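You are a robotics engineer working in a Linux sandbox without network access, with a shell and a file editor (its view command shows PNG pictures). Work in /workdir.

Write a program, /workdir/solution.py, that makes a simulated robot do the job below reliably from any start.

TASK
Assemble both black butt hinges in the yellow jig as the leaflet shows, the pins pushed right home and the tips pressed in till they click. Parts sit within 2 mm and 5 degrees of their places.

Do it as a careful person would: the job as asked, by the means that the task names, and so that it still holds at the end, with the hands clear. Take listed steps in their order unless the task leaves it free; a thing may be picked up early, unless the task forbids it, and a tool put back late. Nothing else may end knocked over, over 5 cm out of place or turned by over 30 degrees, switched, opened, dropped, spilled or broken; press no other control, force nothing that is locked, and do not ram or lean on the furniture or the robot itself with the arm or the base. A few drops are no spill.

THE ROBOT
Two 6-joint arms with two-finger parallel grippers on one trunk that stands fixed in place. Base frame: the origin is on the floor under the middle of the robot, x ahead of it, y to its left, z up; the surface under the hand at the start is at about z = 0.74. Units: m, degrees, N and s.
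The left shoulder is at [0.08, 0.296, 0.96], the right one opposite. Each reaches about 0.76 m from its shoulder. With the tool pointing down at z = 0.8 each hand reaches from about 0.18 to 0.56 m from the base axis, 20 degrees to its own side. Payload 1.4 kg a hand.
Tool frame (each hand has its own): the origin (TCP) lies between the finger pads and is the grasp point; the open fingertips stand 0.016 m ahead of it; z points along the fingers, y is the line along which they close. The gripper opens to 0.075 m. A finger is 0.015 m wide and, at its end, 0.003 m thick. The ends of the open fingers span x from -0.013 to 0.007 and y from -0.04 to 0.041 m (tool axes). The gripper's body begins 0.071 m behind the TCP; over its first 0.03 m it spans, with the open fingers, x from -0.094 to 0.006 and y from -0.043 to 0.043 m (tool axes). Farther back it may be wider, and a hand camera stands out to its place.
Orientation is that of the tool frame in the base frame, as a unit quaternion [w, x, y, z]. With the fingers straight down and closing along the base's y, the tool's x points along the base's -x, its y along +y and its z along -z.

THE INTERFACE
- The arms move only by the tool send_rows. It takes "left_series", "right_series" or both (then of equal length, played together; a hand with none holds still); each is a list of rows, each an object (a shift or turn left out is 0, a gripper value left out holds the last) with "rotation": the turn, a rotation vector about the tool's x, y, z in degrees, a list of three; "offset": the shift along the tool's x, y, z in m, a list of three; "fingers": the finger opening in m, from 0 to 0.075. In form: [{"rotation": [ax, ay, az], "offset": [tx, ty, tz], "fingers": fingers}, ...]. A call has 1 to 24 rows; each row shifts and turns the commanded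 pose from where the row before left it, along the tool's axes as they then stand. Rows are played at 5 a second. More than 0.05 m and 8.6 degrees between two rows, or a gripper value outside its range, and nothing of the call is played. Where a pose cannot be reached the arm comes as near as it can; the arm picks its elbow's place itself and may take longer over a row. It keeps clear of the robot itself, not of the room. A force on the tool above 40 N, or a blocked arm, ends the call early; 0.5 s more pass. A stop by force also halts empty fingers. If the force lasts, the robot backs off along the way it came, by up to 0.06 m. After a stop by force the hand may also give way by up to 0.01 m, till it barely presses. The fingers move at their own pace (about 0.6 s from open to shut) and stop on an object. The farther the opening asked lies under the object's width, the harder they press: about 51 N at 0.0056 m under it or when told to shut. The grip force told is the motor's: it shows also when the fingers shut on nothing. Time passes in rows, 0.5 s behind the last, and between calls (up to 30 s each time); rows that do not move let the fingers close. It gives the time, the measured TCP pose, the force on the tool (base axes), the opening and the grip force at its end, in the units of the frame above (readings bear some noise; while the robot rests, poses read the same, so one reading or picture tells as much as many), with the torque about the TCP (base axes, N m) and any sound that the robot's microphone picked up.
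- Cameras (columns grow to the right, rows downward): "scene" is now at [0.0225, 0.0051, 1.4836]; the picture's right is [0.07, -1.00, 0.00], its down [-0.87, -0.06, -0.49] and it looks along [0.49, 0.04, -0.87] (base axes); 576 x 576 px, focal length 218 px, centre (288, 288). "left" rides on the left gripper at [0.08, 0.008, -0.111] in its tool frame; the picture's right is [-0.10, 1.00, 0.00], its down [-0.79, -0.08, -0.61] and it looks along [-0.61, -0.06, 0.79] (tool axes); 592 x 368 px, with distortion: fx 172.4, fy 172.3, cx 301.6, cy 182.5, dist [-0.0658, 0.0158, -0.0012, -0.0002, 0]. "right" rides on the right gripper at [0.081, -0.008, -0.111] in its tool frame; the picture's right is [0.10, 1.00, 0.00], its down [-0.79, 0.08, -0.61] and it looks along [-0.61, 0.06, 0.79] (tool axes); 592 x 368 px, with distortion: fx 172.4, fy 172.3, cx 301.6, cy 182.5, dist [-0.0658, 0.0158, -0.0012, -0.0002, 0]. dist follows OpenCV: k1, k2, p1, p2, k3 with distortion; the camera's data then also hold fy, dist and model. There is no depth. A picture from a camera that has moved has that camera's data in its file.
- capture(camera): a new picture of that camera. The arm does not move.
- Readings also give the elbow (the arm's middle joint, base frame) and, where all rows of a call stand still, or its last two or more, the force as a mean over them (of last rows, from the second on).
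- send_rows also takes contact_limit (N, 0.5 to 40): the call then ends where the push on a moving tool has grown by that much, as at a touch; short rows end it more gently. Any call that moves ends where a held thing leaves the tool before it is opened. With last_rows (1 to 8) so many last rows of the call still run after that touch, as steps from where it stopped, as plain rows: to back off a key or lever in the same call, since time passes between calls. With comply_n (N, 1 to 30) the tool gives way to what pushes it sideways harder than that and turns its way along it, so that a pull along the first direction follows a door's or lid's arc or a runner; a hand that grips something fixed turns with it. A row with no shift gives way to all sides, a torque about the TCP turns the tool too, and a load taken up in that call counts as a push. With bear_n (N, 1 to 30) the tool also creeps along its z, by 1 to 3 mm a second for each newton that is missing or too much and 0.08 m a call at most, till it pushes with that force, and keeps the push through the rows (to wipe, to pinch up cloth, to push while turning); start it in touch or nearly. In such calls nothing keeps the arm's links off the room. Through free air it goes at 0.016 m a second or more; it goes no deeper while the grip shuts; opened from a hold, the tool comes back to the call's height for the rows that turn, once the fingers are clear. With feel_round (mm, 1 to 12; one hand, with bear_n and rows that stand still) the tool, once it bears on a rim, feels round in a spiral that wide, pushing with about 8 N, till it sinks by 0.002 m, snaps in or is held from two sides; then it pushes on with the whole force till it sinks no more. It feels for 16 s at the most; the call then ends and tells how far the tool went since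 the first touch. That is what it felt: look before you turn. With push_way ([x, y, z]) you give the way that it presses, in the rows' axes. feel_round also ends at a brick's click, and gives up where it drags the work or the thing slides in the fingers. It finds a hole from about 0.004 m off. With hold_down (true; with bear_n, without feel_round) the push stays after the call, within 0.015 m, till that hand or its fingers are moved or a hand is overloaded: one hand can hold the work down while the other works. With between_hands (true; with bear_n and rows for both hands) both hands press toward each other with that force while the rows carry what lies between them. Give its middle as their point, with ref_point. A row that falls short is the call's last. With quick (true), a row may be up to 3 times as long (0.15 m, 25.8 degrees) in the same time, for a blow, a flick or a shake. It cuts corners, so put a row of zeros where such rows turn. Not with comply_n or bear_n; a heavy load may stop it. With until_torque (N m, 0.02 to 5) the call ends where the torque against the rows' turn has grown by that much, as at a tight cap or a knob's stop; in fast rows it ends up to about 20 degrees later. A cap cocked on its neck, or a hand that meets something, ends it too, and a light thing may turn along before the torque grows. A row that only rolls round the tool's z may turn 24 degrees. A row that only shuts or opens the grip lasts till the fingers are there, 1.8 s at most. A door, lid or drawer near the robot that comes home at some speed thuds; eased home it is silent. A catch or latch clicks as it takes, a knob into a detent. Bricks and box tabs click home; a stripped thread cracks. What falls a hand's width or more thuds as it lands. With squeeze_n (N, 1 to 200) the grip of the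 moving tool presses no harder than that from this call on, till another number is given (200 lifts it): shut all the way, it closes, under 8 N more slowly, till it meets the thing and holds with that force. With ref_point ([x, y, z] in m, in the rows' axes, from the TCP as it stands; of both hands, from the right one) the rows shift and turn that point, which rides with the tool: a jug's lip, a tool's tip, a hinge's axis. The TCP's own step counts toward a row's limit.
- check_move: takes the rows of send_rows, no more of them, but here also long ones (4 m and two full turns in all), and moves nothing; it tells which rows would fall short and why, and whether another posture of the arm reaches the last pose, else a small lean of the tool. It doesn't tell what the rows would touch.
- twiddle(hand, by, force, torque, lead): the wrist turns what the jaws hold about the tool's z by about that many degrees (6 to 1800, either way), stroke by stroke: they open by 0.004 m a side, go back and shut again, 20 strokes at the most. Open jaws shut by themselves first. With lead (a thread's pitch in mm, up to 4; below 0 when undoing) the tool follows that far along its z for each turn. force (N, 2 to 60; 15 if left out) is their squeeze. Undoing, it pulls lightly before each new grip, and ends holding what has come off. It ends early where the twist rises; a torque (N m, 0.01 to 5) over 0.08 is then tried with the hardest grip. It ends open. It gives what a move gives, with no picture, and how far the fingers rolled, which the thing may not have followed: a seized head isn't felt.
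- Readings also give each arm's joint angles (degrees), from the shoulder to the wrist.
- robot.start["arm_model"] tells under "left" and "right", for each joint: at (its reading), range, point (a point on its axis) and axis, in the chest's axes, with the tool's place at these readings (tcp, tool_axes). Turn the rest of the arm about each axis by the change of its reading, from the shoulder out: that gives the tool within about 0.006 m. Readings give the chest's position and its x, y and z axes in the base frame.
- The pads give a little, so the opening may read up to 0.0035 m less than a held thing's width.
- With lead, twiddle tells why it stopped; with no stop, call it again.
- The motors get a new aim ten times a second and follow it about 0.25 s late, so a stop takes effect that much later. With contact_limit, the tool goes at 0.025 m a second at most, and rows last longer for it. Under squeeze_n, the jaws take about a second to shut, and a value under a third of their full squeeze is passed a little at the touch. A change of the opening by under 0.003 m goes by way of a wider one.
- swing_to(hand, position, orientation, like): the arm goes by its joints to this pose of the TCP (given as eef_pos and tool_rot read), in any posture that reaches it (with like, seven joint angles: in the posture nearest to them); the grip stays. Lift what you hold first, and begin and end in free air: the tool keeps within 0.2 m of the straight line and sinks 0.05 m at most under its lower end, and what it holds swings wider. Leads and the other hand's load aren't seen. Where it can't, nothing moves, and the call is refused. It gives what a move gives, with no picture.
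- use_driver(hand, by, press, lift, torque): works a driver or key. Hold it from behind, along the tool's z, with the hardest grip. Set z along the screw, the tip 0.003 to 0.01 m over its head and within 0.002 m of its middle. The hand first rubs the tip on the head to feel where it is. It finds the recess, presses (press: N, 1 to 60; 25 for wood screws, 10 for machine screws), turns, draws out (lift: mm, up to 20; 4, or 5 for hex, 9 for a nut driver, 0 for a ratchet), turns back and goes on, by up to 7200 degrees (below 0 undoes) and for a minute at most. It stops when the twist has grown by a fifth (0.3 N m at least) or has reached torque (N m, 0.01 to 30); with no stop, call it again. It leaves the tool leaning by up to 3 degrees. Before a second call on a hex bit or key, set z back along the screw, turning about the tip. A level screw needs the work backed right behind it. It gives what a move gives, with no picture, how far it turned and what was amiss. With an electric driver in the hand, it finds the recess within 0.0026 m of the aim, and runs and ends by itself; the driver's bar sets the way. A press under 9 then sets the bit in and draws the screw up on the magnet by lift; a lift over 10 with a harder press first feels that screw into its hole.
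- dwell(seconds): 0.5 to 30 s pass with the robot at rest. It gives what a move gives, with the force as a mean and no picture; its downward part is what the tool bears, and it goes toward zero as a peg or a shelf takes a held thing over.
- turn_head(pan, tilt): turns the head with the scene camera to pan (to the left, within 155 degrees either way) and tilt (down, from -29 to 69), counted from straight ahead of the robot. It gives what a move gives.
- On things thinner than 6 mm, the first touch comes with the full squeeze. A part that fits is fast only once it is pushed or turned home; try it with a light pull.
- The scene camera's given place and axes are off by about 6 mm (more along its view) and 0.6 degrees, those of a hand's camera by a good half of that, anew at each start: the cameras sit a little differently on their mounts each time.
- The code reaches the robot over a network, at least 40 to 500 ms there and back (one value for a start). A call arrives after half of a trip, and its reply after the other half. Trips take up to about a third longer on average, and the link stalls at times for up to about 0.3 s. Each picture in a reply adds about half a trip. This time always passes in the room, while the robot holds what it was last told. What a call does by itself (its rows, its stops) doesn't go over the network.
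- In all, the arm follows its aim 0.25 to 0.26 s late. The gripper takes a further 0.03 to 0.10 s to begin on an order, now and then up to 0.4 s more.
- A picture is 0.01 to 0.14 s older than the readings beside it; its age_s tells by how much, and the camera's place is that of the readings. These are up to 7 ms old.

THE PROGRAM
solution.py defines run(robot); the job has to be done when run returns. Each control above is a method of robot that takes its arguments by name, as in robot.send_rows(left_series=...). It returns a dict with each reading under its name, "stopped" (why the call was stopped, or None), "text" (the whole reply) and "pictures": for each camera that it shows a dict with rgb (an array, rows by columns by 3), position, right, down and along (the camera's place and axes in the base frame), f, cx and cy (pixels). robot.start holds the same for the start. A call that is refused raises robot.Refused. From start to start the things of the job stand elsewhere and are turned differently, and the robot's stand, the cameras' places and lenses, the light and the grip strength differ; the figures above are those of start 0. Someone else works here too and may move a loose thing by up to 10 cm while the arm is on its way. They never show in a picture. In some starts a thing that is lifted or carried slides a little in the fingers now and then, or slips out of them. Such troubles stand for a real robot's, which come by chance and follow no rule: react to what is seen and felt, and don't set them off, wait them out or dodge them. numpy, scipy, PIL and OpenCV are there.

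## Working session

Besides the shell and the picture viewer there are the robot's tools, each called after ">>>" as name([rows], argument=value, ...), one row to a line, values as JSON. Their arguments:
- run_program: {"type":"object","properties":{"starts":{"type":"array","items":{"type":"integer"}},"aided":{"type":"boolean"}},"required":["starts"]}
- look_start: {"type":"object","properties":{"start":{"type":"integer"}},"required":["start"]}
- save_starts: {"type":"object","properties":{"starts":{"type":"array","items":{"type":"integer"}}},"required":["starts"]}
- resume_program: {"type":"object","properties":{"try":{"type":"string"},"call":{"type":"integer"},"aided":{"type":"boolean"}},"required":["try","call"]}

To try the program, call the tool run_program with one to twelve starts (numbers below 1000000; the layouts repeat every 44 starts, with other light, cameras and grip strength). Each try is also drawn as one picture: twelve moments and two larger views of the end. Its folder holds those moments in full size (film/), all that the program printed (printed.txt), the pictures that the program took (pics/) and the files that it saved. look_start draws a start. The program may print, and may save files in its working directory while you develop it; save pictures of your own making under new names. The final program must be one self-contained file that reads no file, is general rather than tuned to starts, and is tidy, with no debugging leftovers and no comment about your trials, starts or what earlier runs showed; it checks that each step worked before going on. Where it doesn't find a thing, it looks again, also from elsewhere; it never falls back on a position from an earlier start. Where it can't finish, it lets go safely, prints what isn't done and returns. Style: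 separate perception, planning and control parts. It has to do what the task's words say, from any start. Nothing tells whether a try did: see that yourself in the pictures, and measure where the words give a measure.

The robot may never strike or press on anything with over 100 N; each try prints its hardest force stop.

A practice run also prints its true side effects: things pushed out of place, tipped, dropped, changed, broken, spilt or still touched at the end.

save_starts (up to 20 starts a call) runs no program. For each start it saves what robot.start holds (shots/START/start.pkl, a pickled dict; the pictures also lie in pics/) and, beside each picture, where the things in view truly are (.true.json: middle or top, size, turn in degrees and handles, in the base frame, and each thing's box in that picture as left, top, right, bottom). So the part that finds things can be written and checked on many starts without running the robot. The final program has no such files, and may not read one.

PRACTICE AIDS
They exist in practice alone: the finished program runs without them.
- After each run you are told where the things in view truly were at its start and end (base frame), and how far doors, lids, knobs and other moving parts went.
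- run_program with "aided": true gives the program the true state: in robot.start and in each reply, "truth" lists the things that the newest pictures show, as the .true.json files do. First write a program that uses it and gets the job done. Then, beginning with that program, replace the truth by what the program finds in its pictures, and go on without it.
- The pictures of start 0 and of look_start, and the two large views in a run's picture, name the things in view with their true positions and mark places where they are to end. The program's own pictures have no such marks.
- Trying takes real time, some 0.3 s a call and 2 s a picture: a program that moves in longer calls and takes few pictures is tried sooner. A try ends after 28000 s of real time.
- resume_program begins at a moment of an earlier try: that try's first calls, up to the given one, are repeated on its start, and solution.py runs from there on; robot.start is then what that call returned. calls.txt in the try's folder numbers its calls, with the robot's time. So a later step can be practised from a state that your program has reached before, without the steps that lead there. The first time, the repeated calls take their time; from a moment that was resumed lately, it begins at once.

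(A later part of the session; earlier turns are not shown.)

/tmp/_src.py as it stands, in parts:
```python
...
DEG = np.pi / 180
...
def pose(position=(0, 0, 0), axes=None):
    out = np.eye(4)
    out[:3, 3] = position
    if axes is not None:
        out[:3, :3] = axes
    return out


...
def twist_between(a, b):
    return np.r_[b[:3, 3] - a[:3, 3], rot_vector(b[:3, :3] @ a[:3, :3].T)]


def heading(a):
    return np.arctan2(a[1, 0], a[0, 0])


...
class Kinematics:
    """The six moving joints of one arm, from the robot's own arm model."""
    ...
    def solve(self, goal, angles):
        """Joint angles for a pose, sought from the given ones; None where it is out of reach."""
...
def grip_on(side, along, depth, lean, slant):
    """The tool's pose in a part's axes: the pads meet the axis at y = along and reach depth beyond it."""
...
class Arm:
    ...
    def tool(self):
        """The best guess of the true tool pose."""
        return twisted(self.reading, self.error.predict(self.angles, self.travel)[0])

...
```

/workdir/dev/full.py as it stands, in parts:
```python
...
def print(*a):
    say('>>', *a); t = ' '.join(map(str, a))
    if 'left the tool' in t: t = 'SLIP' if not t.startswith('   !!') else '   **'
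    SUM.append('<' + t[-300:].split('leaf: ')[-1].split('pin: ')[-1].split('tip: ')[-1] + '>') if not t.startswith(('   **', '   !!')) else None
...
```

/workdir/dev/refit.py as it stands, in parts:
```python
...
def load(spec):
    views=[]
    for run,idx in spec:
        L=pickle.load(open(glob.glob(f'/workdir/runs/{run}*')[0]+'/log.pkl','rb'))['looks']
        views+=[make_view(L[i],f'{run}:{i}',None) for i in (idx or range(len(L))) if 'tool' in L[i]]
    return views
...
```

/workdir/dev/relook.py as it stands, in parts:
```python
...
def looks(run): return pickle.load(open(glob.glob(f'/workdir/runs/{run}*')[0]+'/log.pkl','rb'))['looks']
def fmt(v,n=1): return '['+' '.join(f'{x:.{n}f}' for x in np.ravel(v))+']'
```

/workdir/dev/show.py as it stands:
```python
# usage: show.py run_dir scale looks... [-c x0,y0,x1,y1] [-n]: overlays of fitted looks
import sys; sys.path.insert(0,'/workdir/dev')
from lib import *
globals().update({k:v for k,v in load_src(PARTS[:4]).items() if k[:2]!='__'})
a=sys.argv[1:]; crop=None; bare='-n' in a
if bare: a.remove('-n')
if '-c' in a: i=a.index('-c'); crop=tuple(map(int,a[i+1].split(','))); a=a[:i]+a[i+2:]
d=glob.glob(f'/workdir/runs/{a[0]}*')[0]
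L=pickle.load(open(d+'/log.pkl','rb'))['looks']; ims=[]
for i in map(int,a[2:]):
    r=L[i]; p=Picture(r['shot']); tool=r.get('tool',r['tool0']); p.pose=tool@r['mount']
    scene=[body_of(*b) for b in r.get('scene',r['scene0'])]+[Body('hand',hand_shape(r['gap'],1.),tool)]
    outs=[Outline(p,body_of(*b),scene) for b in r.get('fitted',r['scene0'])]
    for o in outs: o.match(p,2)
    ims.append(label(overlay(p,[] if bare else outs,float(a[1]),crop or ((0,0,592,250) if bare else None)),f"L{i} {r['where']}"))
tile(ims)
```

```bash
cd /workdir && python3 dev/calls.py 020_start39 633 652 | cut -c1-230; python3 - <<'EOF'
import pickle,numpy as np
d=pickle.load(open('runs/020_start17/log.pkl','rb'))
for n,name,k,r in d['calls']:
    if n in (46,47): print(n,r['t'],[(np.round(np.array(row['offset'])*1000,1).tolist(),np.round(row['rotation'],1).tolist(),row.get('fingers')) for row in k['left_series']])
EOF
sed -n 1,100p runs/020_start39/notes.txt | cut -c1-250
```

```text
633 l 2 pos [324.9 -67.1 793.1] lead [1.2 -1.4 -0.7 -0.4 0.2 -0.2] F [-2.4 1.4 0.1] J [50 34 111 4 69 -37] dq[-0.2 0.3 -0.3 -0.3 -0.6 -0.2] g11.6  
634 l 2 pos [324.9 -68.4 793.0] lead [1.4 -3.1 -0.4 -0.6 0.1 -0.2] F [-0.7 2.3 0.4] J [50 34 111 4 69 -37] dq[-0.1 0.6 -0.5 -0.5 -0.6 0.1] g11.6  
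635 l 2 pos [324.7 -68.8 793.2] lead [1.7 -5.7 -0.4 -1.0 -0.0 -0.2] F [-1.2 1.7 -0.2] J [50 34 110 5 69 -37] dq[0.1 0.7 -0.5 -1.1 -0.6 0.2] g11.6  
636 l 2 pos [324.7 -70.1 793.0] lead [2.0 -7.4 -0.0 -1.5 -0.6 -0.6] F [-1.3 3.8 2.6] J [50 34 110 5 69 -37] dq[0.1 0.7 -0.5 -1.6 -0.6 -0.1] g11.6  
637 l 2 pos [324.8 -70.2 792.9] lead [2.3 -10.3 0.3 -1.9 -0.9 -0.8] F [-1.2 4.2 2.5] J [50 34 110 5 69 -37] dq[0.3 0.9 -0.6 -2.2 -0.6 -0.2] g11.6  
638 l 2 pos [324.8 -70.9 792.8] lead [2.6 -12.6 0.6 -2.3 -1.2 -1.0] F [-0.3 4.3 3.2] J [50 34 109 6 69 -37] dq[0.4 1.0 -0.6 -3.0 -0.8 -0.3] g11.6  
639 l 5 pos [325.3 -72.8 793.5] lead [4.5 -28.5 12.2 -6.0 -2.3 -2.4] F [-0.8 6.4 2.8] J [50 34 109 5 69 -37] dq[0.9 0.7 -1.0 -5.7 -2.6 -0.2] g11.6  
640 l 5 pos [325.9 -74.6 794.0] lead [5.4 -43.8 24.9 -9.5 -3.4 -3.9] F [-1.6 10.0 2.8] J [50 34 109 5 69 -37] dq[1.3 0.3 -1.6 -8.2 -4.3 -0.2] g11.6  
641 l 5 pos [326.3 -77.6 794.6] lead [5.7 -57.3 38.5 -12.7 -4.6 -5.5] F [-1.1 11.7 1.1] J [50 35 109 4 69 -37] dq[1.7 -0.1 -2.3 -10.4 -5.7 -0.2] g11.6  snap
642 l 5 pos [324.7 -74.3 793.6] lead [0.0 0.0 0.0 0.0 0.0 0.0] F [-0.1 0.1 -0.8] J [50 34 109 5 69 -36] dq[0.0 -0.1 0.0 -0.0 0.0 -0.1] g11.6 stopped in row 5 (left hand): the arm was blocked; the commanded pose is now the measured
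643 l 3 pos [324.3 -71.0 811.6] lead [1.8 -4.7 12.2 -1.1 -0.6 -0.3] F [-0.9 -0.4 -3.3] J [50 32 108 10 69 -36] dq[0.1 -1.2 -0.8 0.8 -0.3 -0.1] g11.6  
644 l 2 pos [324.4 -72.5 819.8] lead [2.4 -5.6 12.9 -1.5 -0.7 -0.1] F [-1.2 1.0 -3.0] J [50 31 107 12 69 -37] dq[0.0 -1.3 -0.6 0.1 -0.4 0.1] g11.6  
645 l 7 pos [260.3 83.1 819.0] lead [0.5 -2.5 10.0 -1.1 -0.7 -0.4] F [1.8 -1.2 -2.1] J [40 3 146 5 66 -47] dq[-0.1 -2.0 -0.2 1.1 -0.8 -0.3] g11.6  
646 capture
647 l 4 pos [261.3 81.3 795.5] lead [-1.0 -2.0 5.2 -0.7 -0.1 -0.2] F [0.5 0.1 -1.5] J [40 8 148 -4 66 -47] dq[0.1 -1.2 -0.1 0.8 -0.5 0.1] g11.6  
648 l 1 pos [260.5 81.6 793.9] lead [-1.7 -1.5 4.9 -0.3 0.3 -0.3] F [0.8 -0.1 -1.9] J [40 8 148 -4 66 -47] dq[0.1 -1.2 -0.3 1.5 -0.4 0.1] g11.6  
649 l 1 pos [259.9 81.2 793.8] lead [-2.2 -0.4 4.4 -0.1 0.7 -0.1] F [0.6 -0.2 -1.3] J [40 8 148 -4 66 -47] dq[-0.0 -1.0 -0.5 1.9 -0.4 0.1] g11.6  
650 l 1 pos [259.4 81.5 793.0] lead [-2.3 0.1 4.6 0.2 0.8 -0.1] F [0.3 -0.4 -2.1] J [40 8 148 -4 66 -47] dq[0.0 -1.1 -0.6 2.4 -0.4 0.2] g11.6  
651 l 3 pos [254.9 86.6 817.3] lead [4.3 -6.3 12.1 -1.7 -1.0 -0.1] F [-1.4 0.5 -3.2] J [40 2 146 6 66 -47] dq[-0.1 -1.8 -1.0 1.0 -0.6 0.1] g11.6  
652 l 2 pos [257.1 84.4 820.6] lead [5.6 -7.7 12.3 -2.1 -1.1 0.0] F [0.3 0.0 -2.8] J [40 2 146 6 66 -47] dq[-0.1 -1.5 -1.0 0.2 -0.8 0.3] g11.6  
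46 61.1 [([12.3, 15.5, -8.7], [-0.9, 0.1, -1.4], 0.075), ([12.0, 15.9, -8.4], [-0.9, 0.1, -1.4], None), ([11.6, 16.3, -8.1], [-0.9, 0.1, -1.4], None), ([11.2, 16.7, -7.8], [-0.9, 0.1, -1.4], None)]
47 62.7 [([3.5, 0.1, 1.3], [0.0, 0.7, -0.0], None), ([3.4, 0.1, 1.4], [0.0, 0.7, -0.0], None)]
=== three-knuckle leaf c5 t=3.4
L0 c7 survey l surprise[9.7 16.7 -0.1 3.5 5.3 1.5] sup 0.97/196 0.1s
   see three-knuckle leaf [452.9 255.5 761.2] yaw 0.0 tilt 0.0 True  TRUE[47 367 24] err[-1.1 -0.1 0.5] tilt90 z[0.758, 0.771] 1.8s
   see three-knuckle leaf [453.0 121.6 761.2] yaw 0.1 tilt 0.0 True  TRUE[47 233 24] err[-0.6 0.0 0.5] tilt90 z[0.758, 0.771] 1.8s
   plan (s25 l16>16) [1] grip [-3.2 4.0 11.0] strain 0.0 0.0 0.4s
L1 c9 take l surprise[1.0 2.9 -4.4 0.6 1.6 -0.0] sup 0.95/268 0.84/76 moved[-0.4 -1.6 -0.0 0.0 -0.0 -0.4] TRUE[47 233 24] err[-1.0 -1.8 0.5] tilt90 z[0.758, 0.771] 0.2s
L2 c13 take l surprise[1.3 1.4 -0.0 -0.2 0.2 0.1] sup 0.98/257 0.80/82 moved[0.1 0.2 -0.0 0.0 -0.0 0.1] TRUE[47 233 24] err[-0.9 -1.6 0.5] tilt90 z[0.758, 0.771] 0.2s
L3 c16 take l surprise[0.7 0.6 0.1 0.1 0.2 -0.1] sup 0.98/242 0.68/84 moved[0.1 0.1 -0.0 0.0 -0.0 0.1] TRUE[47 233 24] err[-0.9 -1.5 0.5] tilt90 z[0.758, 0.771] 0.2s
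L4 c23 take l surprise[-0.8 -0.4 -1.2 0.0 0.3 -0.1] sup 0.97/186 0.95/86 slid[-0.0 0.3 -0.3 0.1 -0.1 0.1] TRUE[45 234 54] err[-0.8 -0.8 -0.3] tilt90 z[0.787, 0.801] 0.2s
L5 c26 approaches l surprise[-5.5 3.9 -1.0 0.8 1.2 -0.5] sup 0.80/923 0.92/86 slid[-0.0 0.1 0.1 0.1 0.2 -0.0] injig[-7.0 6.2 27.4 1.2 1.2 -1.1] TRUE[67 6 58] err[0.6 -0.2 -0.5] tilt89 z[0.79, 0.806] 0.4s
L6 c28 approaches l surprise[-0.7 -0.0 -1.0 0.1 0.2 -0.0] sup 0.79/976 0.92/87 slid[0.1 -0.0 -0.0 -0.1 0.1 -0.0] injig[-0.4 0.8 20.0 0.0 0.2 -0.1] TRUE[74 1 51] err[0.2 -0.3 -0.6] tilt90 z[0.784, 0.798] 0.4s
L7 c30 approaches l surprise[-0.2 0.3 -0.4 0.1 0.0 0.0] sup 0.83/994 0.96/88 slid[-0.0 0.1 0.1 -0.0 0.1 -0.0] injig[0.0 0.3 16.5 0.0 0.3 -0.1] TRUE[74 1 47] err[0.6 -0.7 -0.1] tilt90 z[0.781, 0.794] 0.5s
   feed True c30-37 short -0.3 till 0.5 miss [0.2 -0.8 -0.3 -0.1 -0.2 -0.0] F [-2.3 4.0 0.7] lead [3 -2 1 -0 -1 0]
L8 c44 check_leaves l surprise[-1.4 0.5 -0.3 -0.1 -0.0 -0.2] sup 0.71/935 0.82/97 moved[0.5 -0.6 -0.7 -0.8 -0.3 -0.4] injig[0.5 -0.6 -0.7 -0.8 -0.3 -0.4] TRUE[75 0 30] err[0.1 -0.8 -0.1] tilt90 z[0.764, 0.777] 0.6s
=== two-knuckle leaf c44 t=52.8
L9 c46 survey l surprise[0.4 0.6 0.0 -0.3 0.1 -0.1] sup 0.96/199 0.1s
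   see two-knuckle leaf [375.1 122.3 761.1] yaw 0.1 tilt 0.0 True  TRUE[-36 233 24] err[0.6 0.5 0.5] tilt90 z[0.758, 0.771] 2.0s
   see two-knuckle leaf [374.9 256.3 761.1] yaw 0.1 tilt 0.0 True  TRUE[-36 367 24] err[0.0 0.4 0.5] tilt90 z[0.758, 0.771] 2.0s
   plan (s25 l4>8) [1] grip [-1.0 23.0 14.1] strain 0.0 0.1 0.4s
L10 c48 take l surprise[2.4 2.5 0.4 -0.1 0.5 0.0] sup 0.96/298 0.79/59 moved[-0.2 -0.9 -0.0 0.0 -0.0 0.0] TRUE[-36 233 24] err[0.4 -0.4 0.5] tilt90 z[0.758, 0.771] 0.2s
L11 c51 take l surprise[1.1 0.5 0.6 -0.1 0.2 0.1] sup 0.98/294 0.65/56 moved[0.1 -0.1 -0.0 0.0 -0.0 -0.0] TRUE[-36 233 24] err[0.5 -0.6 0.5] tilt90 z[0.758, 0.771] 0.2s
L12 c53 take l surprise[0.8 0.9 0.5 0.0 -0.1 0.0] sup 0.98/285 0.66/50 moved[-0.0 -0.1 -0.0 0.0 0.0 0.1] TRUE[-36 233 24] err[0.4 -0.7 0.5] tilt90 z[0.758, 0.771] 0.2s
L13 c58 take l surprise[-0.1 0.7 -0.1 0.1 0.0 0.1] sup 0.96/226 0.88/33 slid[-0.1 0.9 -0.1 0.2 -0.2 -0.1] TRUE[-38 234 56] err[0.5 0.2 0.1] tilt90 z[0.789, 0.803] 0.2s
L14 c60 approaches l surprise[0.1 1.1 0.4 0.3 -0.1 0.1] sup 0.80/790 0.95/34 slid[-0.0 -0.1 0.1 -0.0 0.1 -0.0] injig[-0.8 1.9 29.8 0.6 -4.2 -0.4] TRUE[39 2 59] err[0.7 -0.0 0.2] tilt90 z[0.791, 0.807] 0.4s
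L15 c62 approaches l surprise[-0.4 -0.1 0.6 0.1 -0.1 -0.1] sup 0.82/834 0.84/33 slid[-0.1 0.2 0.2 -0.0 0.0 -0.1] injig[0.2 1.1 23.1 0.6 -4.2 0.1] TRUE[40 1 52] err[0.6 0.1 0.6] tilt90 z[0.784, 0.8] 0.4s
L16 c66 approaches l surprise[-0.5 -0.1 -0.2 0.0 -0.0 0.1] sup 0.84/865 0.80/34 slid[0.0 0.1 -0.0 0.0 0.1 -0.0] injig[-0.7 -1.1 18.3 0.1 -3.6 -0.0] TRUE[39 -1 47] err[0.8 -0.1 0.9] tilt90 z[0.779, 0.795] 0.4s
L17 c71 approaches l surprise[-0.4 0.0 -0.8 -0.1 0.1 -0.0] sup 0.84/860 0.91/36 slid[0.0 -0.1 -0.1 -0.1 0.4 -0.1] injig[-1.4 -0.1 15.3 0.1 -3.3 -0.2] TRUE[39 0 44] err[0.0 -0.1 1.0] tilt90 z[0.776, 0.792] 0.5s
   feed False c74-78 short 11.4 till 0.5 miss [0.8 -1.1 11.4 -0.2 -0.3 -0.1] F [-0.2 0.0 0.0] lead [2 -3 1 -1 -1 0]
   sway True [1.0 1.6 10.1]F[-1 2 -1] [1.8 2.8 8.3]F[-0 -0 0] [0.3 -0.9 8.4]F[2 -0 -1]
   feed True c81-86 short -1.5 till 0.5 miss [0.3 -0.1 -1.5 0.2 -0.3 0.0] F [-0.8 0.7 2.8] lead [1 -4 -1 -1 -0 -0]
L18 c91 check_leaves l surprise[-1.1 -0.5 -1.3 0.0 0.1 -0.1] sup 0.69/834 0.63/49 0.20/9 moved[-0.1 -0.5 -0.4 -0.5 -0.2 -0.4] moved[-0.0 0.3 -0.3 0.4 2.8 0.6] injig[0.4 -0.9 -0.4 -0.5 -0.2 -0.4] injig[0.5 -0.0 -0.3 0.4 2.8 0.6] TRUE[75 0 30] err[0.0 
L19 c94 check_leaves l surprise[1.6 0.8 0.0 0.3 0.0 0.1] sup 0.74/866 0.28/15 moved[-0.2 -0.5 -0.1 0.8 2.5 0.4] injig[0.3 -0.5 -0.1 0.8 2.5 0.4] TRUE[41 0 30] err[-0.3 -0.6 1.0] tilt90 z[0.764, 0.777] 0.7s
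>> far hinge, two-knuckle leaf: the two-knuckle leaf does not lie flat in its nest
=== two-knuckle leaf c96 t=116.0
L20 c98 survey l surprise[-2.5 0.5 -1.3 0.8 0.4 -0.3] sup 0.70/654 0.3s
L21 c100 survey l surprise[0.1 1.9 -0.7 0.0 0.1 0.1] sup 0.65/531 0.3s
   see two-knuckle leaf [446.2 -107.5 773.0] yaw 1.7 tilt 7.0 False  TRUE[41 0 30] err[-4.3 3.7 6.5] tilt90 z[0.764, 0.777] 5.2s
   plan (s35 l4>4) [1] grip [-1.0 25.0 13.6] strain 0.2 0.0 0.6s
L22 c103 take l surprise[-0.6 -0.4 0.4 0.2 0.2 -0.3] sup 0.81/697 0.68/18 moved[6.9 0.7 -1.9 -0.5 -0.8 -1.9] injig[3.1 5.0 2.4 2.1 5.7 -0.2] TRUE[41 0 30] err[2.6 5.0 4.4] tilt90 z[0.764, 0.777] 0.4s
L23 c106 take l surprise[-0.9 -0.5 -0.2 -0.1 -0.0 -0.0] sup 0.80/666 0.77/15 moved[0.9 -0.2 -0.2 0.0 0.1 -0.1] injig[4.0 4.7 2.2 2.1 5.8 -0.3] TRUE[41 0 30] err[3.5 4.8 4.2] tilt90 z[0.764, 0.777] 0.4s
L24 c109 take l surprise[1.3 1.5 0.4 0.1 0.1 0.1] sup 0.79/704 0.62/15 moved[0.7 0.2 -0.4 -0.3 -0.1 -0.2] injig[4.7 5.0 1.9 1.9 5.6 -0.6] TRUE[41 0 30] err[4.2 5.1 3.8] tilt90 z[0.764, 0.777] 0.4s
L25 c118 take l surprise[-1.5 -0.0 -1.7 0.2 0.2 -0.0] sup 0.82/702 0.76/34 slid[0.5 -1.8 0.3 -0.5 -7.2 -0.3] injig[-0.3 5.5 22.2 2.3 -0.8 -0.8] TRUE[39 2 51] err[1.1 3.7 1.5] tilt89 z[0.783, 0.798] 0.4s
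L26 c122 approaches l surprise[-1.1 -0.3 -0.5 0.0 0.0 -0.1] sup 0.81/787 0.85/30 slid[0.0 -1.2 -0.1 -0.1 -1.0 -0.2] injig[-0.3 -1.9 26.6 0.3 -1.2 -0.3] TRUE[39 -5 55] err[1.1 3.2 1.8] tilt91 z[0.788, 0.803] 0.6s
L27 c125 approaches l surprise[-0.8 -0.7 0.1 0.1 0.0 -0.1] sup 0.80/745 0.86/36 slid[-0.1 -0.2 -0.2 -0.0 0.0 0.0] injig[-1.3 -1.3 20.1 -0.1 -0.1 -0.1] TRUE[38 -4 49] err[1.1 2.8 1.6] tilt91 z[0.782, 0.797] 0.6s
L28 c128 approaches l surprise[-0.3 0.1 -0.0 0.0 -0.0 0.1] sup 0.78/747 0.91/39 slid[-0.1 -0.1 -0.1 0.0 -0.0 0.1] injig[-0.8 -0.6 16.8 0.1 -0.0 0.1] TRUE[39 -3 46] err[0.6 2.3 1.3] tilt91 z[0.779, 0.793] 0.5s
   feed False c129-133 short 13.4 till 0.5 miss [1.5 -2.0 13.4 -0.8 -0.0 -0.2] F [-1.2 0.8 1.4] lead [-1 -1 -7 0 0 0]
   sway False [2.4 -1.3 13.4]F[0 -1 4] [2.4 -0.5 13.1]F[-1 1 1] [2.2 0.7 12.6]F[-1 0 3] [2.8 2.9 12.7]F[-0 -1 3] [2.6 2.4 13.2]F[2 -2 1] [1.0 0.9 12.6]F[-2 3 3] [1.8 0.6 13.8]F[4 -3 3] [0.6 -0.1 12.5]F[-5 4 2] [1.6 -2.6 13.7]F[-1 0 -1] [2.7 -2.6 13.7
L29 c148 approaches l surprise[0.8 1.3 -0.3 0.1 0.1 0.2] sup 0.79/727 0.94/36 slid[-0.0 -0.7 -0.2 -0.0 -0.2 -0.2] injig[1.1 1.1 26.1 0.2 0.2 -0.0] TRUE[41 0 56] err[0.5 1.1 0.6] tilt91 z[0.788, 0.803] 0.6s
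L30 c151 approaches l surprise[0.3 0.7 -0.3 -0.1 0.0 0.0] sup 0.79/724 0.94/34 slid[-0.1 -0.3 -0.4 -0.1 0.3 0.0] injig[-0.5 0.1 19.8 -0.0 0.3 -0.2] TRUE[39 -1 50] err[0.9 1.1 0.4] tilt91 z[0.782, 0.797] 0.6s
L31 c153 approaches l surprise[-0.2 -0.0 0.2 0.0 -0.0 -0.0] sup 0.78/731 0.95/37 slid[-0.0 -0.0 -0.0 0.0 -0.0 0.1] injig[-0.7 -0.0 17.9 -0.0 0.2 -0.0] TRUE[39 -1 48] err[0.7 1.0 0.5] tilt91 z[0.781, 0.795] 0.4s
L32 c155 approaches l surprise[-0.7 -0.1 -1.2 0.1 0.1 -0.0] sup 0.78/736 0.94/31 slid[-0.0 0.4 0.2 -0.1 0.2 0.1] injig[-0.3 0.8 13.9 -0.4 -0.0 0.1] TRUE[39 -1 43] err[1.1 1.8 1.4] tilt91 z[0.776, 0.791] 0.5s
   feed False c155-159 short 13.0 till 0.5 miss [0.9 -1.2 13.0 -0.3 -0.2 -0.1] F [-4.3 2.8 0.6] lead [0 -3 -3 -0 -0 -0]
   sway True [1.4 -0.5 13.7]F[-0 0 1] [2.3 0.7 13.3]F[0 -1 2] [2.2 2.1 13.2]F[0 0 1] [1.5 4.8 12.3]F[-1 -2 0] [0.1 3.8 9.6]F[-3 2 0] [-0.7 -0.0 7.7]F[2 -1 -1]
   feed False c165-170 short 2.2 till 0.5 miss [-0.4 -0.1 2.2 -0.1 0.0 -0.1] F [1.4 0.7 3.6] lead [1 -5 -7 -1 -0 -0]
L33 c176 approaches l surprise[-0.4 -0.2 -0.2 0.0 0.0 0.0] sup 0.81/790 0.93/35 slid[0.2 -0.7 -0.0 -1.6 -0.4 0.1] injig[0.8 -2.7 29.3 -1.6 -0.6 0.0] TRUE[40 -4 59] err[1.2 1.3 0.7] tilt92 z[0.79, 0.808] 0.6s
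L34 c183 approaches l surprise[0.0 0.4 0.9 0.3 0.1 0.1] sup 0.82/759 0.95/38 slid[-0.1 0.1 0.2 -0.0 -0.8 0.0] injig[-1.2 -1.8 19.0 0.2 -0.7 0.0] TRUE[38 -3 49] err[1.2 1.2 0.3] tilt90 z[0.781, 0.796] 0.5s
L35 c187 approaches l surprise[-1.5 -1.4 -0.1 -0.0 -0.0 -0.2] sup 0.77/747 0.95/39 slid[-0.1 -0.1 -0.0 0.1 -0.3 -0.1] injig[-2.5 -3.2 14.9 0.2 -0.1 -0.4] TRUE[37 -4 45] err[0.9 0.9 0.4] tilt90 z[0.778, 0.792] 0.6s
L36 c189 approaches l surprise[-1.2 -1.1 -0.2 0.0 -0.2 -0.1] sup 0.78/742 0.94/37 slid[-0.0 0.0 -0.1 0.0 0.0 0.0] injig[-1.2 -2.9 14.2 0.1 0.0 -0.2] TRUE[38 -4 44] err[1.2 1.2 0.7] tilt90 z[0.777, 0.791] 0.9s
L37 c193 approaches l surprise[-0.9 -0.8 -0.3 0.1 0.1 -0.1] sup 0.79/738 0.93/28 slid[-0.0 0.4 0.2 0.1 0.1 0.0] injig[-0.2 -1.7 13.6 -0.1 0.4 0.3] TRUE[39 -3 43] err[1.2 1.2 1.2] tilt91 z[0.776, 0.791] 0.6s
   feed False c193-197 short 12.4 till 0.5 miss [-0.9 -0.3 12.4 -0.4 0.2 -0.2] F [-3.4 2.6 2.3] lead [3 -1 -5 -0 -0 0]
   sway False [1.2 1.4 12.3]F[1 -3 1] [1.3 2.1 11.6]F[-1 0 4] [0.8 3.4 11.4]F[-2 0 2] [0.4 3.2 11.3]F[-4 1 2] [0.6 2.9 11.7]F[-2 1 2] [-0.1 0.9 12.4]F[-1 1 1] [1.7 -3.2 13.6]F[2 -1 0] [3.4 -2.0 13.1]F[0 -0 2]
L38 c209 approaches l surprise[0.0 0.4 -1.0 0.0 0.0 0.1] sup 0.82/760 0.94/33 slid[0.0 -0.5 -0.1 -0.0 -0.5 0.1] injig[0.2 -0.2 27.2 0.1 -0.4 0.2] TRUE[40 -1 57] err[0.6 0.8 0.6] tilt90 z[0.79, 0.804] 0.7s
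L39 c212 approaches l surprise[-0.2 -0.7 1.2 -0.0 -0.0 -0.0] sup 0.80/749 0.91/37 slid[-0.0 -0.3 -0.2 -0.0 -0.1 -0.1] injig[-1.1 -0.4 22.0 0.2 -0.3 -0.2] TRUE[39 -1 52] err[0.3 0.7 0.5] tilt90 z[0.785, 0.799] 0.5s
L40 c216 approaches l surprise[-0.5 0.1 -0.4 0.1 -0.1 -0.0] sup 0.78/722 0.94/38 slid[-0.0 0.2 -0.1 0.1 0.2 0.0] injig[-1.4 -0.5 14.4 0.2 0.3 -0.0] TRUE[38 -1 44] err[1.0 0.5 1.0] tilt90 z[0.778, 0.791] 0.5s
   feed False c216-220 short 11.9 till 0.5 miss [-0.4 -1.4 11.9 -0.2 0.0 0.1] F [0.7 0.6 2.9] lead [0 -2 -6 -1 -0 -0]
   sway False [0.6 -0.1 11.8]F[-0 -0 2] [0.7 0.5 11.5]F[1 -1 3] [0.3 2.1 11.1]F[0 -1 4] [0.5 2.8 10.8]F[0 -1 2] [-0.7 1.9 10.3]F[-3 2 4] [-0.3 2.1 10.6]F[-2 1 1] [-1.6 -0.2 11.4]F[1 -2 3] [-1.6 0.0 11.0]F[-2 1 1] [-0.4 -4.2 12.1]F[-0 -0 3] [0.3 -3.2 
L41 c235 approaches l surprise[-1.5 -0.7 -0.8 0.0 0.2 -0.2] sup 0.82/771 0.93/30 slid[0.1 -0.3 0.0 -0.1 0.0 0.1] injig[0.5 -2.2 28.3 -0.4 -0.0 0.1] TRUE[40 -3 58] err[0.9 0.8 0.8] tilt91 z[0.791, 0.806] 0.4s
L42 c239 approaches l surprise[-0.4 -0.5 0.7 -0.0 -0.1 -0.0] sup 0.79/762 0.95/38 slid[-0.1 0.2 0.1 0.1 -0.5 -0.1] injig[1.3 -0.7 21.6 0.2 -0.7 -0.1] TRUE[41 -1 51] err[0.7 0.3 0.9] tilt90 z[0.784, 0.798] 0.6s
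L43 c242 approaches l surprise[-0.8 -0.6 -0.3 0.1 0.0 -0.2] sup 0.78/725 0.94/36 slid[-0.0 0.4 0.2 0.2 -0.2 -0.0] injig[1.2 -1.2 16.8 0.2 -0.3 -0.1] TRUE[41 -2 47] err[0.6 0.8 0.2] tilt90 z[0.78, 0.793] 0.6s
   feed False c242-247 short 11.8 till 0.5 miss [-0.3 -2.1 11.8 -0.6 0.0 -0.2] F [-4.3 3.5 3.2] lead [0 1 -8 0 0 0]
   sway False [1.5 -0.5 12.3]F[2 -1 4] [2.0 0.7 12.3]F[2 -2 2] [1.5 1.8 11.3]F[-5 3 2] [2.2 3.2 11.7]F[0 -1 4] [2.1 3.0 11.8]F[-1 -1 3] [2.0 2.3 11.8]F[0 0 3] [1.1 1.4 11.8]F[1 -1 3] [-0.2 0.2 11.8]F[-3 1 1] [-0.7 -2.6 12.0]F[-2 2 0] [0.4 -2.4 12.2]F
>> far hinge, two-knuckle leaf: the two-knuckle leaf does not go into its place
L44 c261 put_down l surprise[0.7 -1.6 0.2 0.3 0.0 -0.1] sup 0.97/241 0.95/39 slid[0.0 -0.4 -0.1 -0.4 -0.1 0.1] TRUE[-33 229 59] err[0.4 1.2 0.2] tilt90 z[0.792, 0.805] 0.3s
L45 c268 put_down l surprise[0.5 0.1 -0.2 -0.1 -0.0 0.0] sup 0.98/241 0.95/40 slid[-0.1 -0.2 -0.1 0.1 -0.2 0.0] TRUE[-37 232 57] err[0.7 1.1 0.1] tilt90 z[0.79, 0.803] 0.3s
   feed True c271-274 short -0.3 till 0.5 miss [-0.3 0.4 -0.3 -0.1 0.1 -0.0] F [-1.2 -0.3 0.3] lead [-1 -2 -2 -0 0 0]
=== two-knuckle leaf c278 t=324.0
L46 c281 survey l surprise[-0.4 1.1 -0.6 0.1 0.4 0.4] sup 0.97/197 0.2s
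   see two-knuckle leaf [375.3 120.5 761.1] yaw -0.1 tilt 0.0 True  TRUE[-36 231 24] err[0.8 0.7 0.5] tilt90 z[0.758, 0.771] 2.6s
   see two-knuckle leaf [374.9 256.4 761.1] yaw 0.1 tilt 0.0 True  TRUE[-36 367 24] err[-0.0 0.5 0.5] tilt90 z[0.758, 0.771] 2.6s
   plan (s25 l4>8) [1] grip [-1.0 23.0 14.1] strain 0.0 0.1 0.7s
L47 c283 take l surprise[0.0 -0.4 -0.1 0.1 0.1 -0.1] sup 0.97/291 0.77/57 moved[-0.1 -0.5 -0.0 0.0 0.0 -0.1] TRUE[-36 231 24] err[0.7 0.2 0.5] tilt90 z[0.758, 0.771] 0.3s
L48 c286 take l surprise[0.7 0.1 0.2 -0.0 0.1 0.1] sup 0.98/292 0.59/57 moved[-0.1 -0.1 -0.0 0.0 0.0 0.1] TRUE[-36 231 24] err[0.6 0.1 0.5] tilt90 z[0.758, 0.771] 0.3s
L49 c289 take l surprise[0.6 0.3 0.1 -0.0 0.1 0.1] sup 0.97/283 0.74/52 moved[0.0 0.3 -0.0 0.0 0.0 -0.0] TRUE[-36 231 24] err[0.6 0.4 0.5] tilt90 z[0.758, 0.771] 0.2s
L50 c295 take l surprise[-0.0 0.1 -0.2 -0.0 0.0 -0.1] sup 0.93/235 0.92/34 slid[-0.1 0.3 0.1 0.4 -0.1 -0.2] TRUE[-37 232 56] err[0.5 0.9 0.2] tilt90 z[0.789, 0.803] 0.2s
L51 c297 approaches l surprise[1.0 0.3 0.5 0.0 -0.1 0.1] sup 0.81/809 0.95/35 slid[0.0 -0.1 0.1 -0.0 0.1 0.0] injig[-0.4 0.7 29.7 0.2 -4.0 0.1] TRUE[40 1 59] err[0.1 -0.3 0.2] tilt90 z[0.791, 0.807] 0.5s
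L52 c300 approaches l surprise[0.3 0.5 -0.2 0.1 0.1 0.1] sup 0.82/840 0.80/33 slid[-0.1 0.4 0.2 0.1 0.2 -0.1] injig[-0.4 0.7 22.7 0.4 -3.7 -0.0] TRUE[40 0 52] err[0.1 0.7 0.3] tilt90 z[0.784, 0.8] 0.6s
L53 c302 approaches l surprise[-0.0 0.2 -0.2 0.0 0.1 -0.0] sup 0.83/863 0.95/31 slid[0.0 -0.2 -0.1 0.0 -0.2 -0.0] injig[0.3 -0.1 16.6 0.0 -4.3 -0.0] TRUE[40 0 46] err[0.8 -0.1 0.1] tilt90 z[0.777, 0.794] 0.7s
   feed False c303-308 short 10.0 till 0.5 miss [0.1 -1.8 10.0 -0.2 -0.3 -0.0] F [-2.2 3.2 3.7] lead [1 -2 -8 -0 0 0]
   sway True [1.1 -0.2 10.0]F[-1 1 2] [1.5 0.2 10.2]F[-0 -0 2] [1.8 1.2 9.7]F[0 -1 3] [1.9 1.6 9.6]F[-1 -1 2] [-0.1 4.4 3.8]F[-1 -1 1] [-0.6 -0.3 2.9]F[3 -3 -1]
   feed True c314-316 short -0.5 till 0.5 miss [-0.6 -0.1 -0.5 0.1 -0.1 0.2] F [-1.4 -0.2 0.8] lead [1 -4 -2 -1 0 -0]
L54 c321 check_leaves l surprise[-0.5 -0.2 -0.4 -0.0 0.1 -0.1] sup 0.70/797 0.64/54 0.29/9 moved[-0.1 -0.0 0.0 -0.5 0.2 -0.8] moved[-0.2 0.4 -0.3 0.5 3.0 0.6] injig[0.3 -0.6 0.0 -0.5 0.2 -0.8] injig[0.2 -0.1 -0.3 0.5 3.0 0.6] TRUE[75 0 30] err[-0.1 -
L55 c323 check_leaves l surprise[0.7 0.3 0.0 0.1 -0.0 0.0] sup 0.72/854 0.21/9 moved[-0.0 0.2 -0.2 0.2 2.4 0.5] injig[0.1 0.1 -0.2 0.2 2.4 0.5] TRUE[41 0 30] err[-0.4 0.0 1.0] tilt90 z[0.764, 0.777] 0.8s
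>> far hinge, two-knuckle leaf: the two-knuckle leaf does not lie flat in its nest
=== two-knuckle leaf c325 t=385.1
L56 c327 survey l surprise[-1.1 -0.2 -0.7 0.1 0.1 -0.1] sup 0.70/637 0.5s
L57 c329 survey l surprise[0.5 -0.2 0.9 -0.0 0.0 0.1] sup 0.78/599 0.5s
L58 c331 survey l surprise[0.5 1.6 0.4 0.1 -0.0 0.2] sup 0.67/394 0.5s
   see two-knuckle leaf [446.6 -100.9 776.7] yaw 2.5 tilt 5.4 False  TRUE[41 0 30] err[-4.6 10.4 10.0] tilt90 z[0.764, 0.777] 7.8s
   plan (s25 l4>8) [1] grip [-1.0 23.0 14.1] strain 0.0 0.1 0.7s
L59 c333 take l surprise[-0.4 -0.9 1.6 0.1 -0.3 0.0] sup 0.74/689 0.54/24 moved[4.5 -0.7 -0.1 1.9 -0.5 -2.6] injig[0.4 10.3 10.7 3.1 -5.8 0.0] TRUE[41 0 30] err[-0.1 10.4 9.7] tilt90 z[0.764, 0.777] 0.5s
```

```bash
cd /workdir && cat > dev/t_reach.py <<'EOF'
import sys; sys.path.insert(0,'/workdir/dev')
from relook import *
st=pickle.load(open('/workdir/shots/0/start.pkl','rb')); K=Kinematics(st,'left')
print(np.round(K.points,3), np.round(K.tool[:3,3],3))
def elbow(p):
    a=K.solve(p,np.radians([0,35,80,45,90,0])); return '  -' if a is None else f'{a[2]/DEG:3.0f}'
for dx,dy in ((.1,-.15),(.1,-.1),(.1,0),(.1,.05),(.05,-.1),(0,-.15)):
    print('layout',dx,dy,' rows: slant 30,40,50,60; cols: lean 0..48 by 8   (2k leaf, +y knuckle)')
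    for slant in (30,40,50,60):
        seat=pose((0.505+dx,0.03+dy,0.7705))
        print('  ',slant,' '.join(elbow(seat@grip_on(1,0.02,0.003,l*DEG,slant*DEG)) for l in range(0,49,8)))
EOF
python3 dev/t_reach.py; python3 - <<'EOF'
import sys; sys.path.insert(0,'/workdir/dev')
from relook import *
for run,ids in (('020_start17',(0,2,6,7)),('020_start39',(0,5,7)),('020_start0',(0,5,7)),('018_start1',(5,7))):
    L=looks(run)
    for i in ids:
        r=L[i]; jig=r['scene0'][0][1]; true=np.round((jig[:2,3]-(0.45,0.03))/0.05)*0.05+(0.45,0.03)
        print(run,i,'jig off',fmt((jig[:2,3]-true)*1000),fmt([heading(jig)/DEG]),'err(true-read)',fmt(twist_between(r['reading'],r['tool'])*U))
EOF
python3 dev/show.py 020_start39 3 18 19
```

```text
[[0.06  0.3   0.919]
 [0.08  0.296 0.96 ]
 [0.105 0.292 1.223]
 [0.353 0.247 1.205]
 [0.391 0.24  1.131]
 [0.352 0.247 1.096]] [0.308 0.247 0.965]
layout 0.1 -0.15  rows: slant 30,40,50,60; cols: lean 0..48 by 8   (2k leaf, +y knuckle)
   30   -   -   -   -  42  57  67
   40   -   -   -  37  55  66  74
   50   -   -  25  49  62  71  77
   60   -   -  42  55  65  72  77
layout 0.1 -0.1  rows: slant 30,40,50,60; cols: lean 0..48 by 8   (2k leaf, +y knuckle)
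   30   -   -   -  44  61  73  81
   40   -   -  35  56  69  79  85
   50   -   -  48  63  74  81  87
   60   -  39  55  67  75  81  86
layout 0.1 0  rows: slant 30,40,50,60; cols: lean 0..48 by 8   (2k leaf, +y knuckle)
   30   -   -  54  71  83  92  99
   40   -  39  61  75  86  95 101
   50   -  48  65  78  87  95 101
   60  28  53  68  78  86  93  98
layout 0.1 0.05  rows: slant 30,40,50,60; cols: lean 0..48 by 8   (2k leaf, +y knuckle)
   30   -  39  62  78  89  98 105
   40   -  47  67  80  91 100 106
   50   -  51  68  81  91  98 104
   60  25  53  68  79  88  95 100
layout 0.05 -0.1  rows: slant 30,40,50,60; cols: lean 0..48 by 8   (2k leaf, +y knuckle)
   30   -  29  55  70  81  89  95
   40   -  50  66  78  87  94 100
   50  44  62  74  83  91  97 102
   60  58  69  79  86  93  98 101
layout 0 -0.15  rows: slant 30,40,50,60; cols: lean 0..48 by 8   (2k leaf, +y knuckle)
   30   -  44  61  73  83  90  96
   40  44  61  74  83  91  97 102
   50  61  73  82  90  96 101 105
   60  72  81  88  94  99 103 106
020_start17 0 jig off [-6.6 5.5] [0.2] err(true-read) [-9.6 2.6 4.2 -1.8 -3.3 4.1]
020_start17 2 jig off [-6.6 5.5] [0.2] err(true-read) [-15.5 8.8 9.3 -2.3 -1.0 2.8]
020_start17 6 jig off [-6.6 5.5] [0.2] err(true-read) [-17.8 8.2 5.5 -3.0 -0.0 2.5]
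020_start17 7 jig off [-6.6 5.5] [0.2] err(true-read) [-21.1 9.8 0.1 -2.7 0.5 2.4]
020_start39 0 jig off [9.0 8.7] [-0.2] err(true-read) [9.7 16.7 -0.1 3.5 5.3 1.5]
020_start39 5 jig off [9.0 8.7] [-0.2] err(true-read) [15.9 29.5 -18.3 5.8 4.2 1.8]
020_start39 7 jig off [9.0 8.7] [-0.2] err(true-read) [15.6 29.3 -19.6 5.8 4.4 1.8]
020_start0 0 jig off [-6.5 -11.0] [0.1] err(true-read) [-9.7 -14.7 -0.3 -0.1 0.6 -0.9]
020_start0 5 jig off [-6.5 -11.0] [0.1] err(true-read) [-4.1 -7.6 -2.1 1.2 0.5 -2.3]
020_start0 7 jig off [-6.5 -11.0] [0.1] err(true-read) [-4.4 -7.8 -2.6 1.4 0.5 -2.4]
018_start1 5 jig off [5.4 -4.3] [0.2] err(true-read) [8.4 -1.3 -3.6 1.3 0.1 -1.8]
018_start1 7 jig off [5.4 -4.3] [0.2] err(true-read) [7.4 -1.8 -2.5 1.3 -0.0 -1.8]
```

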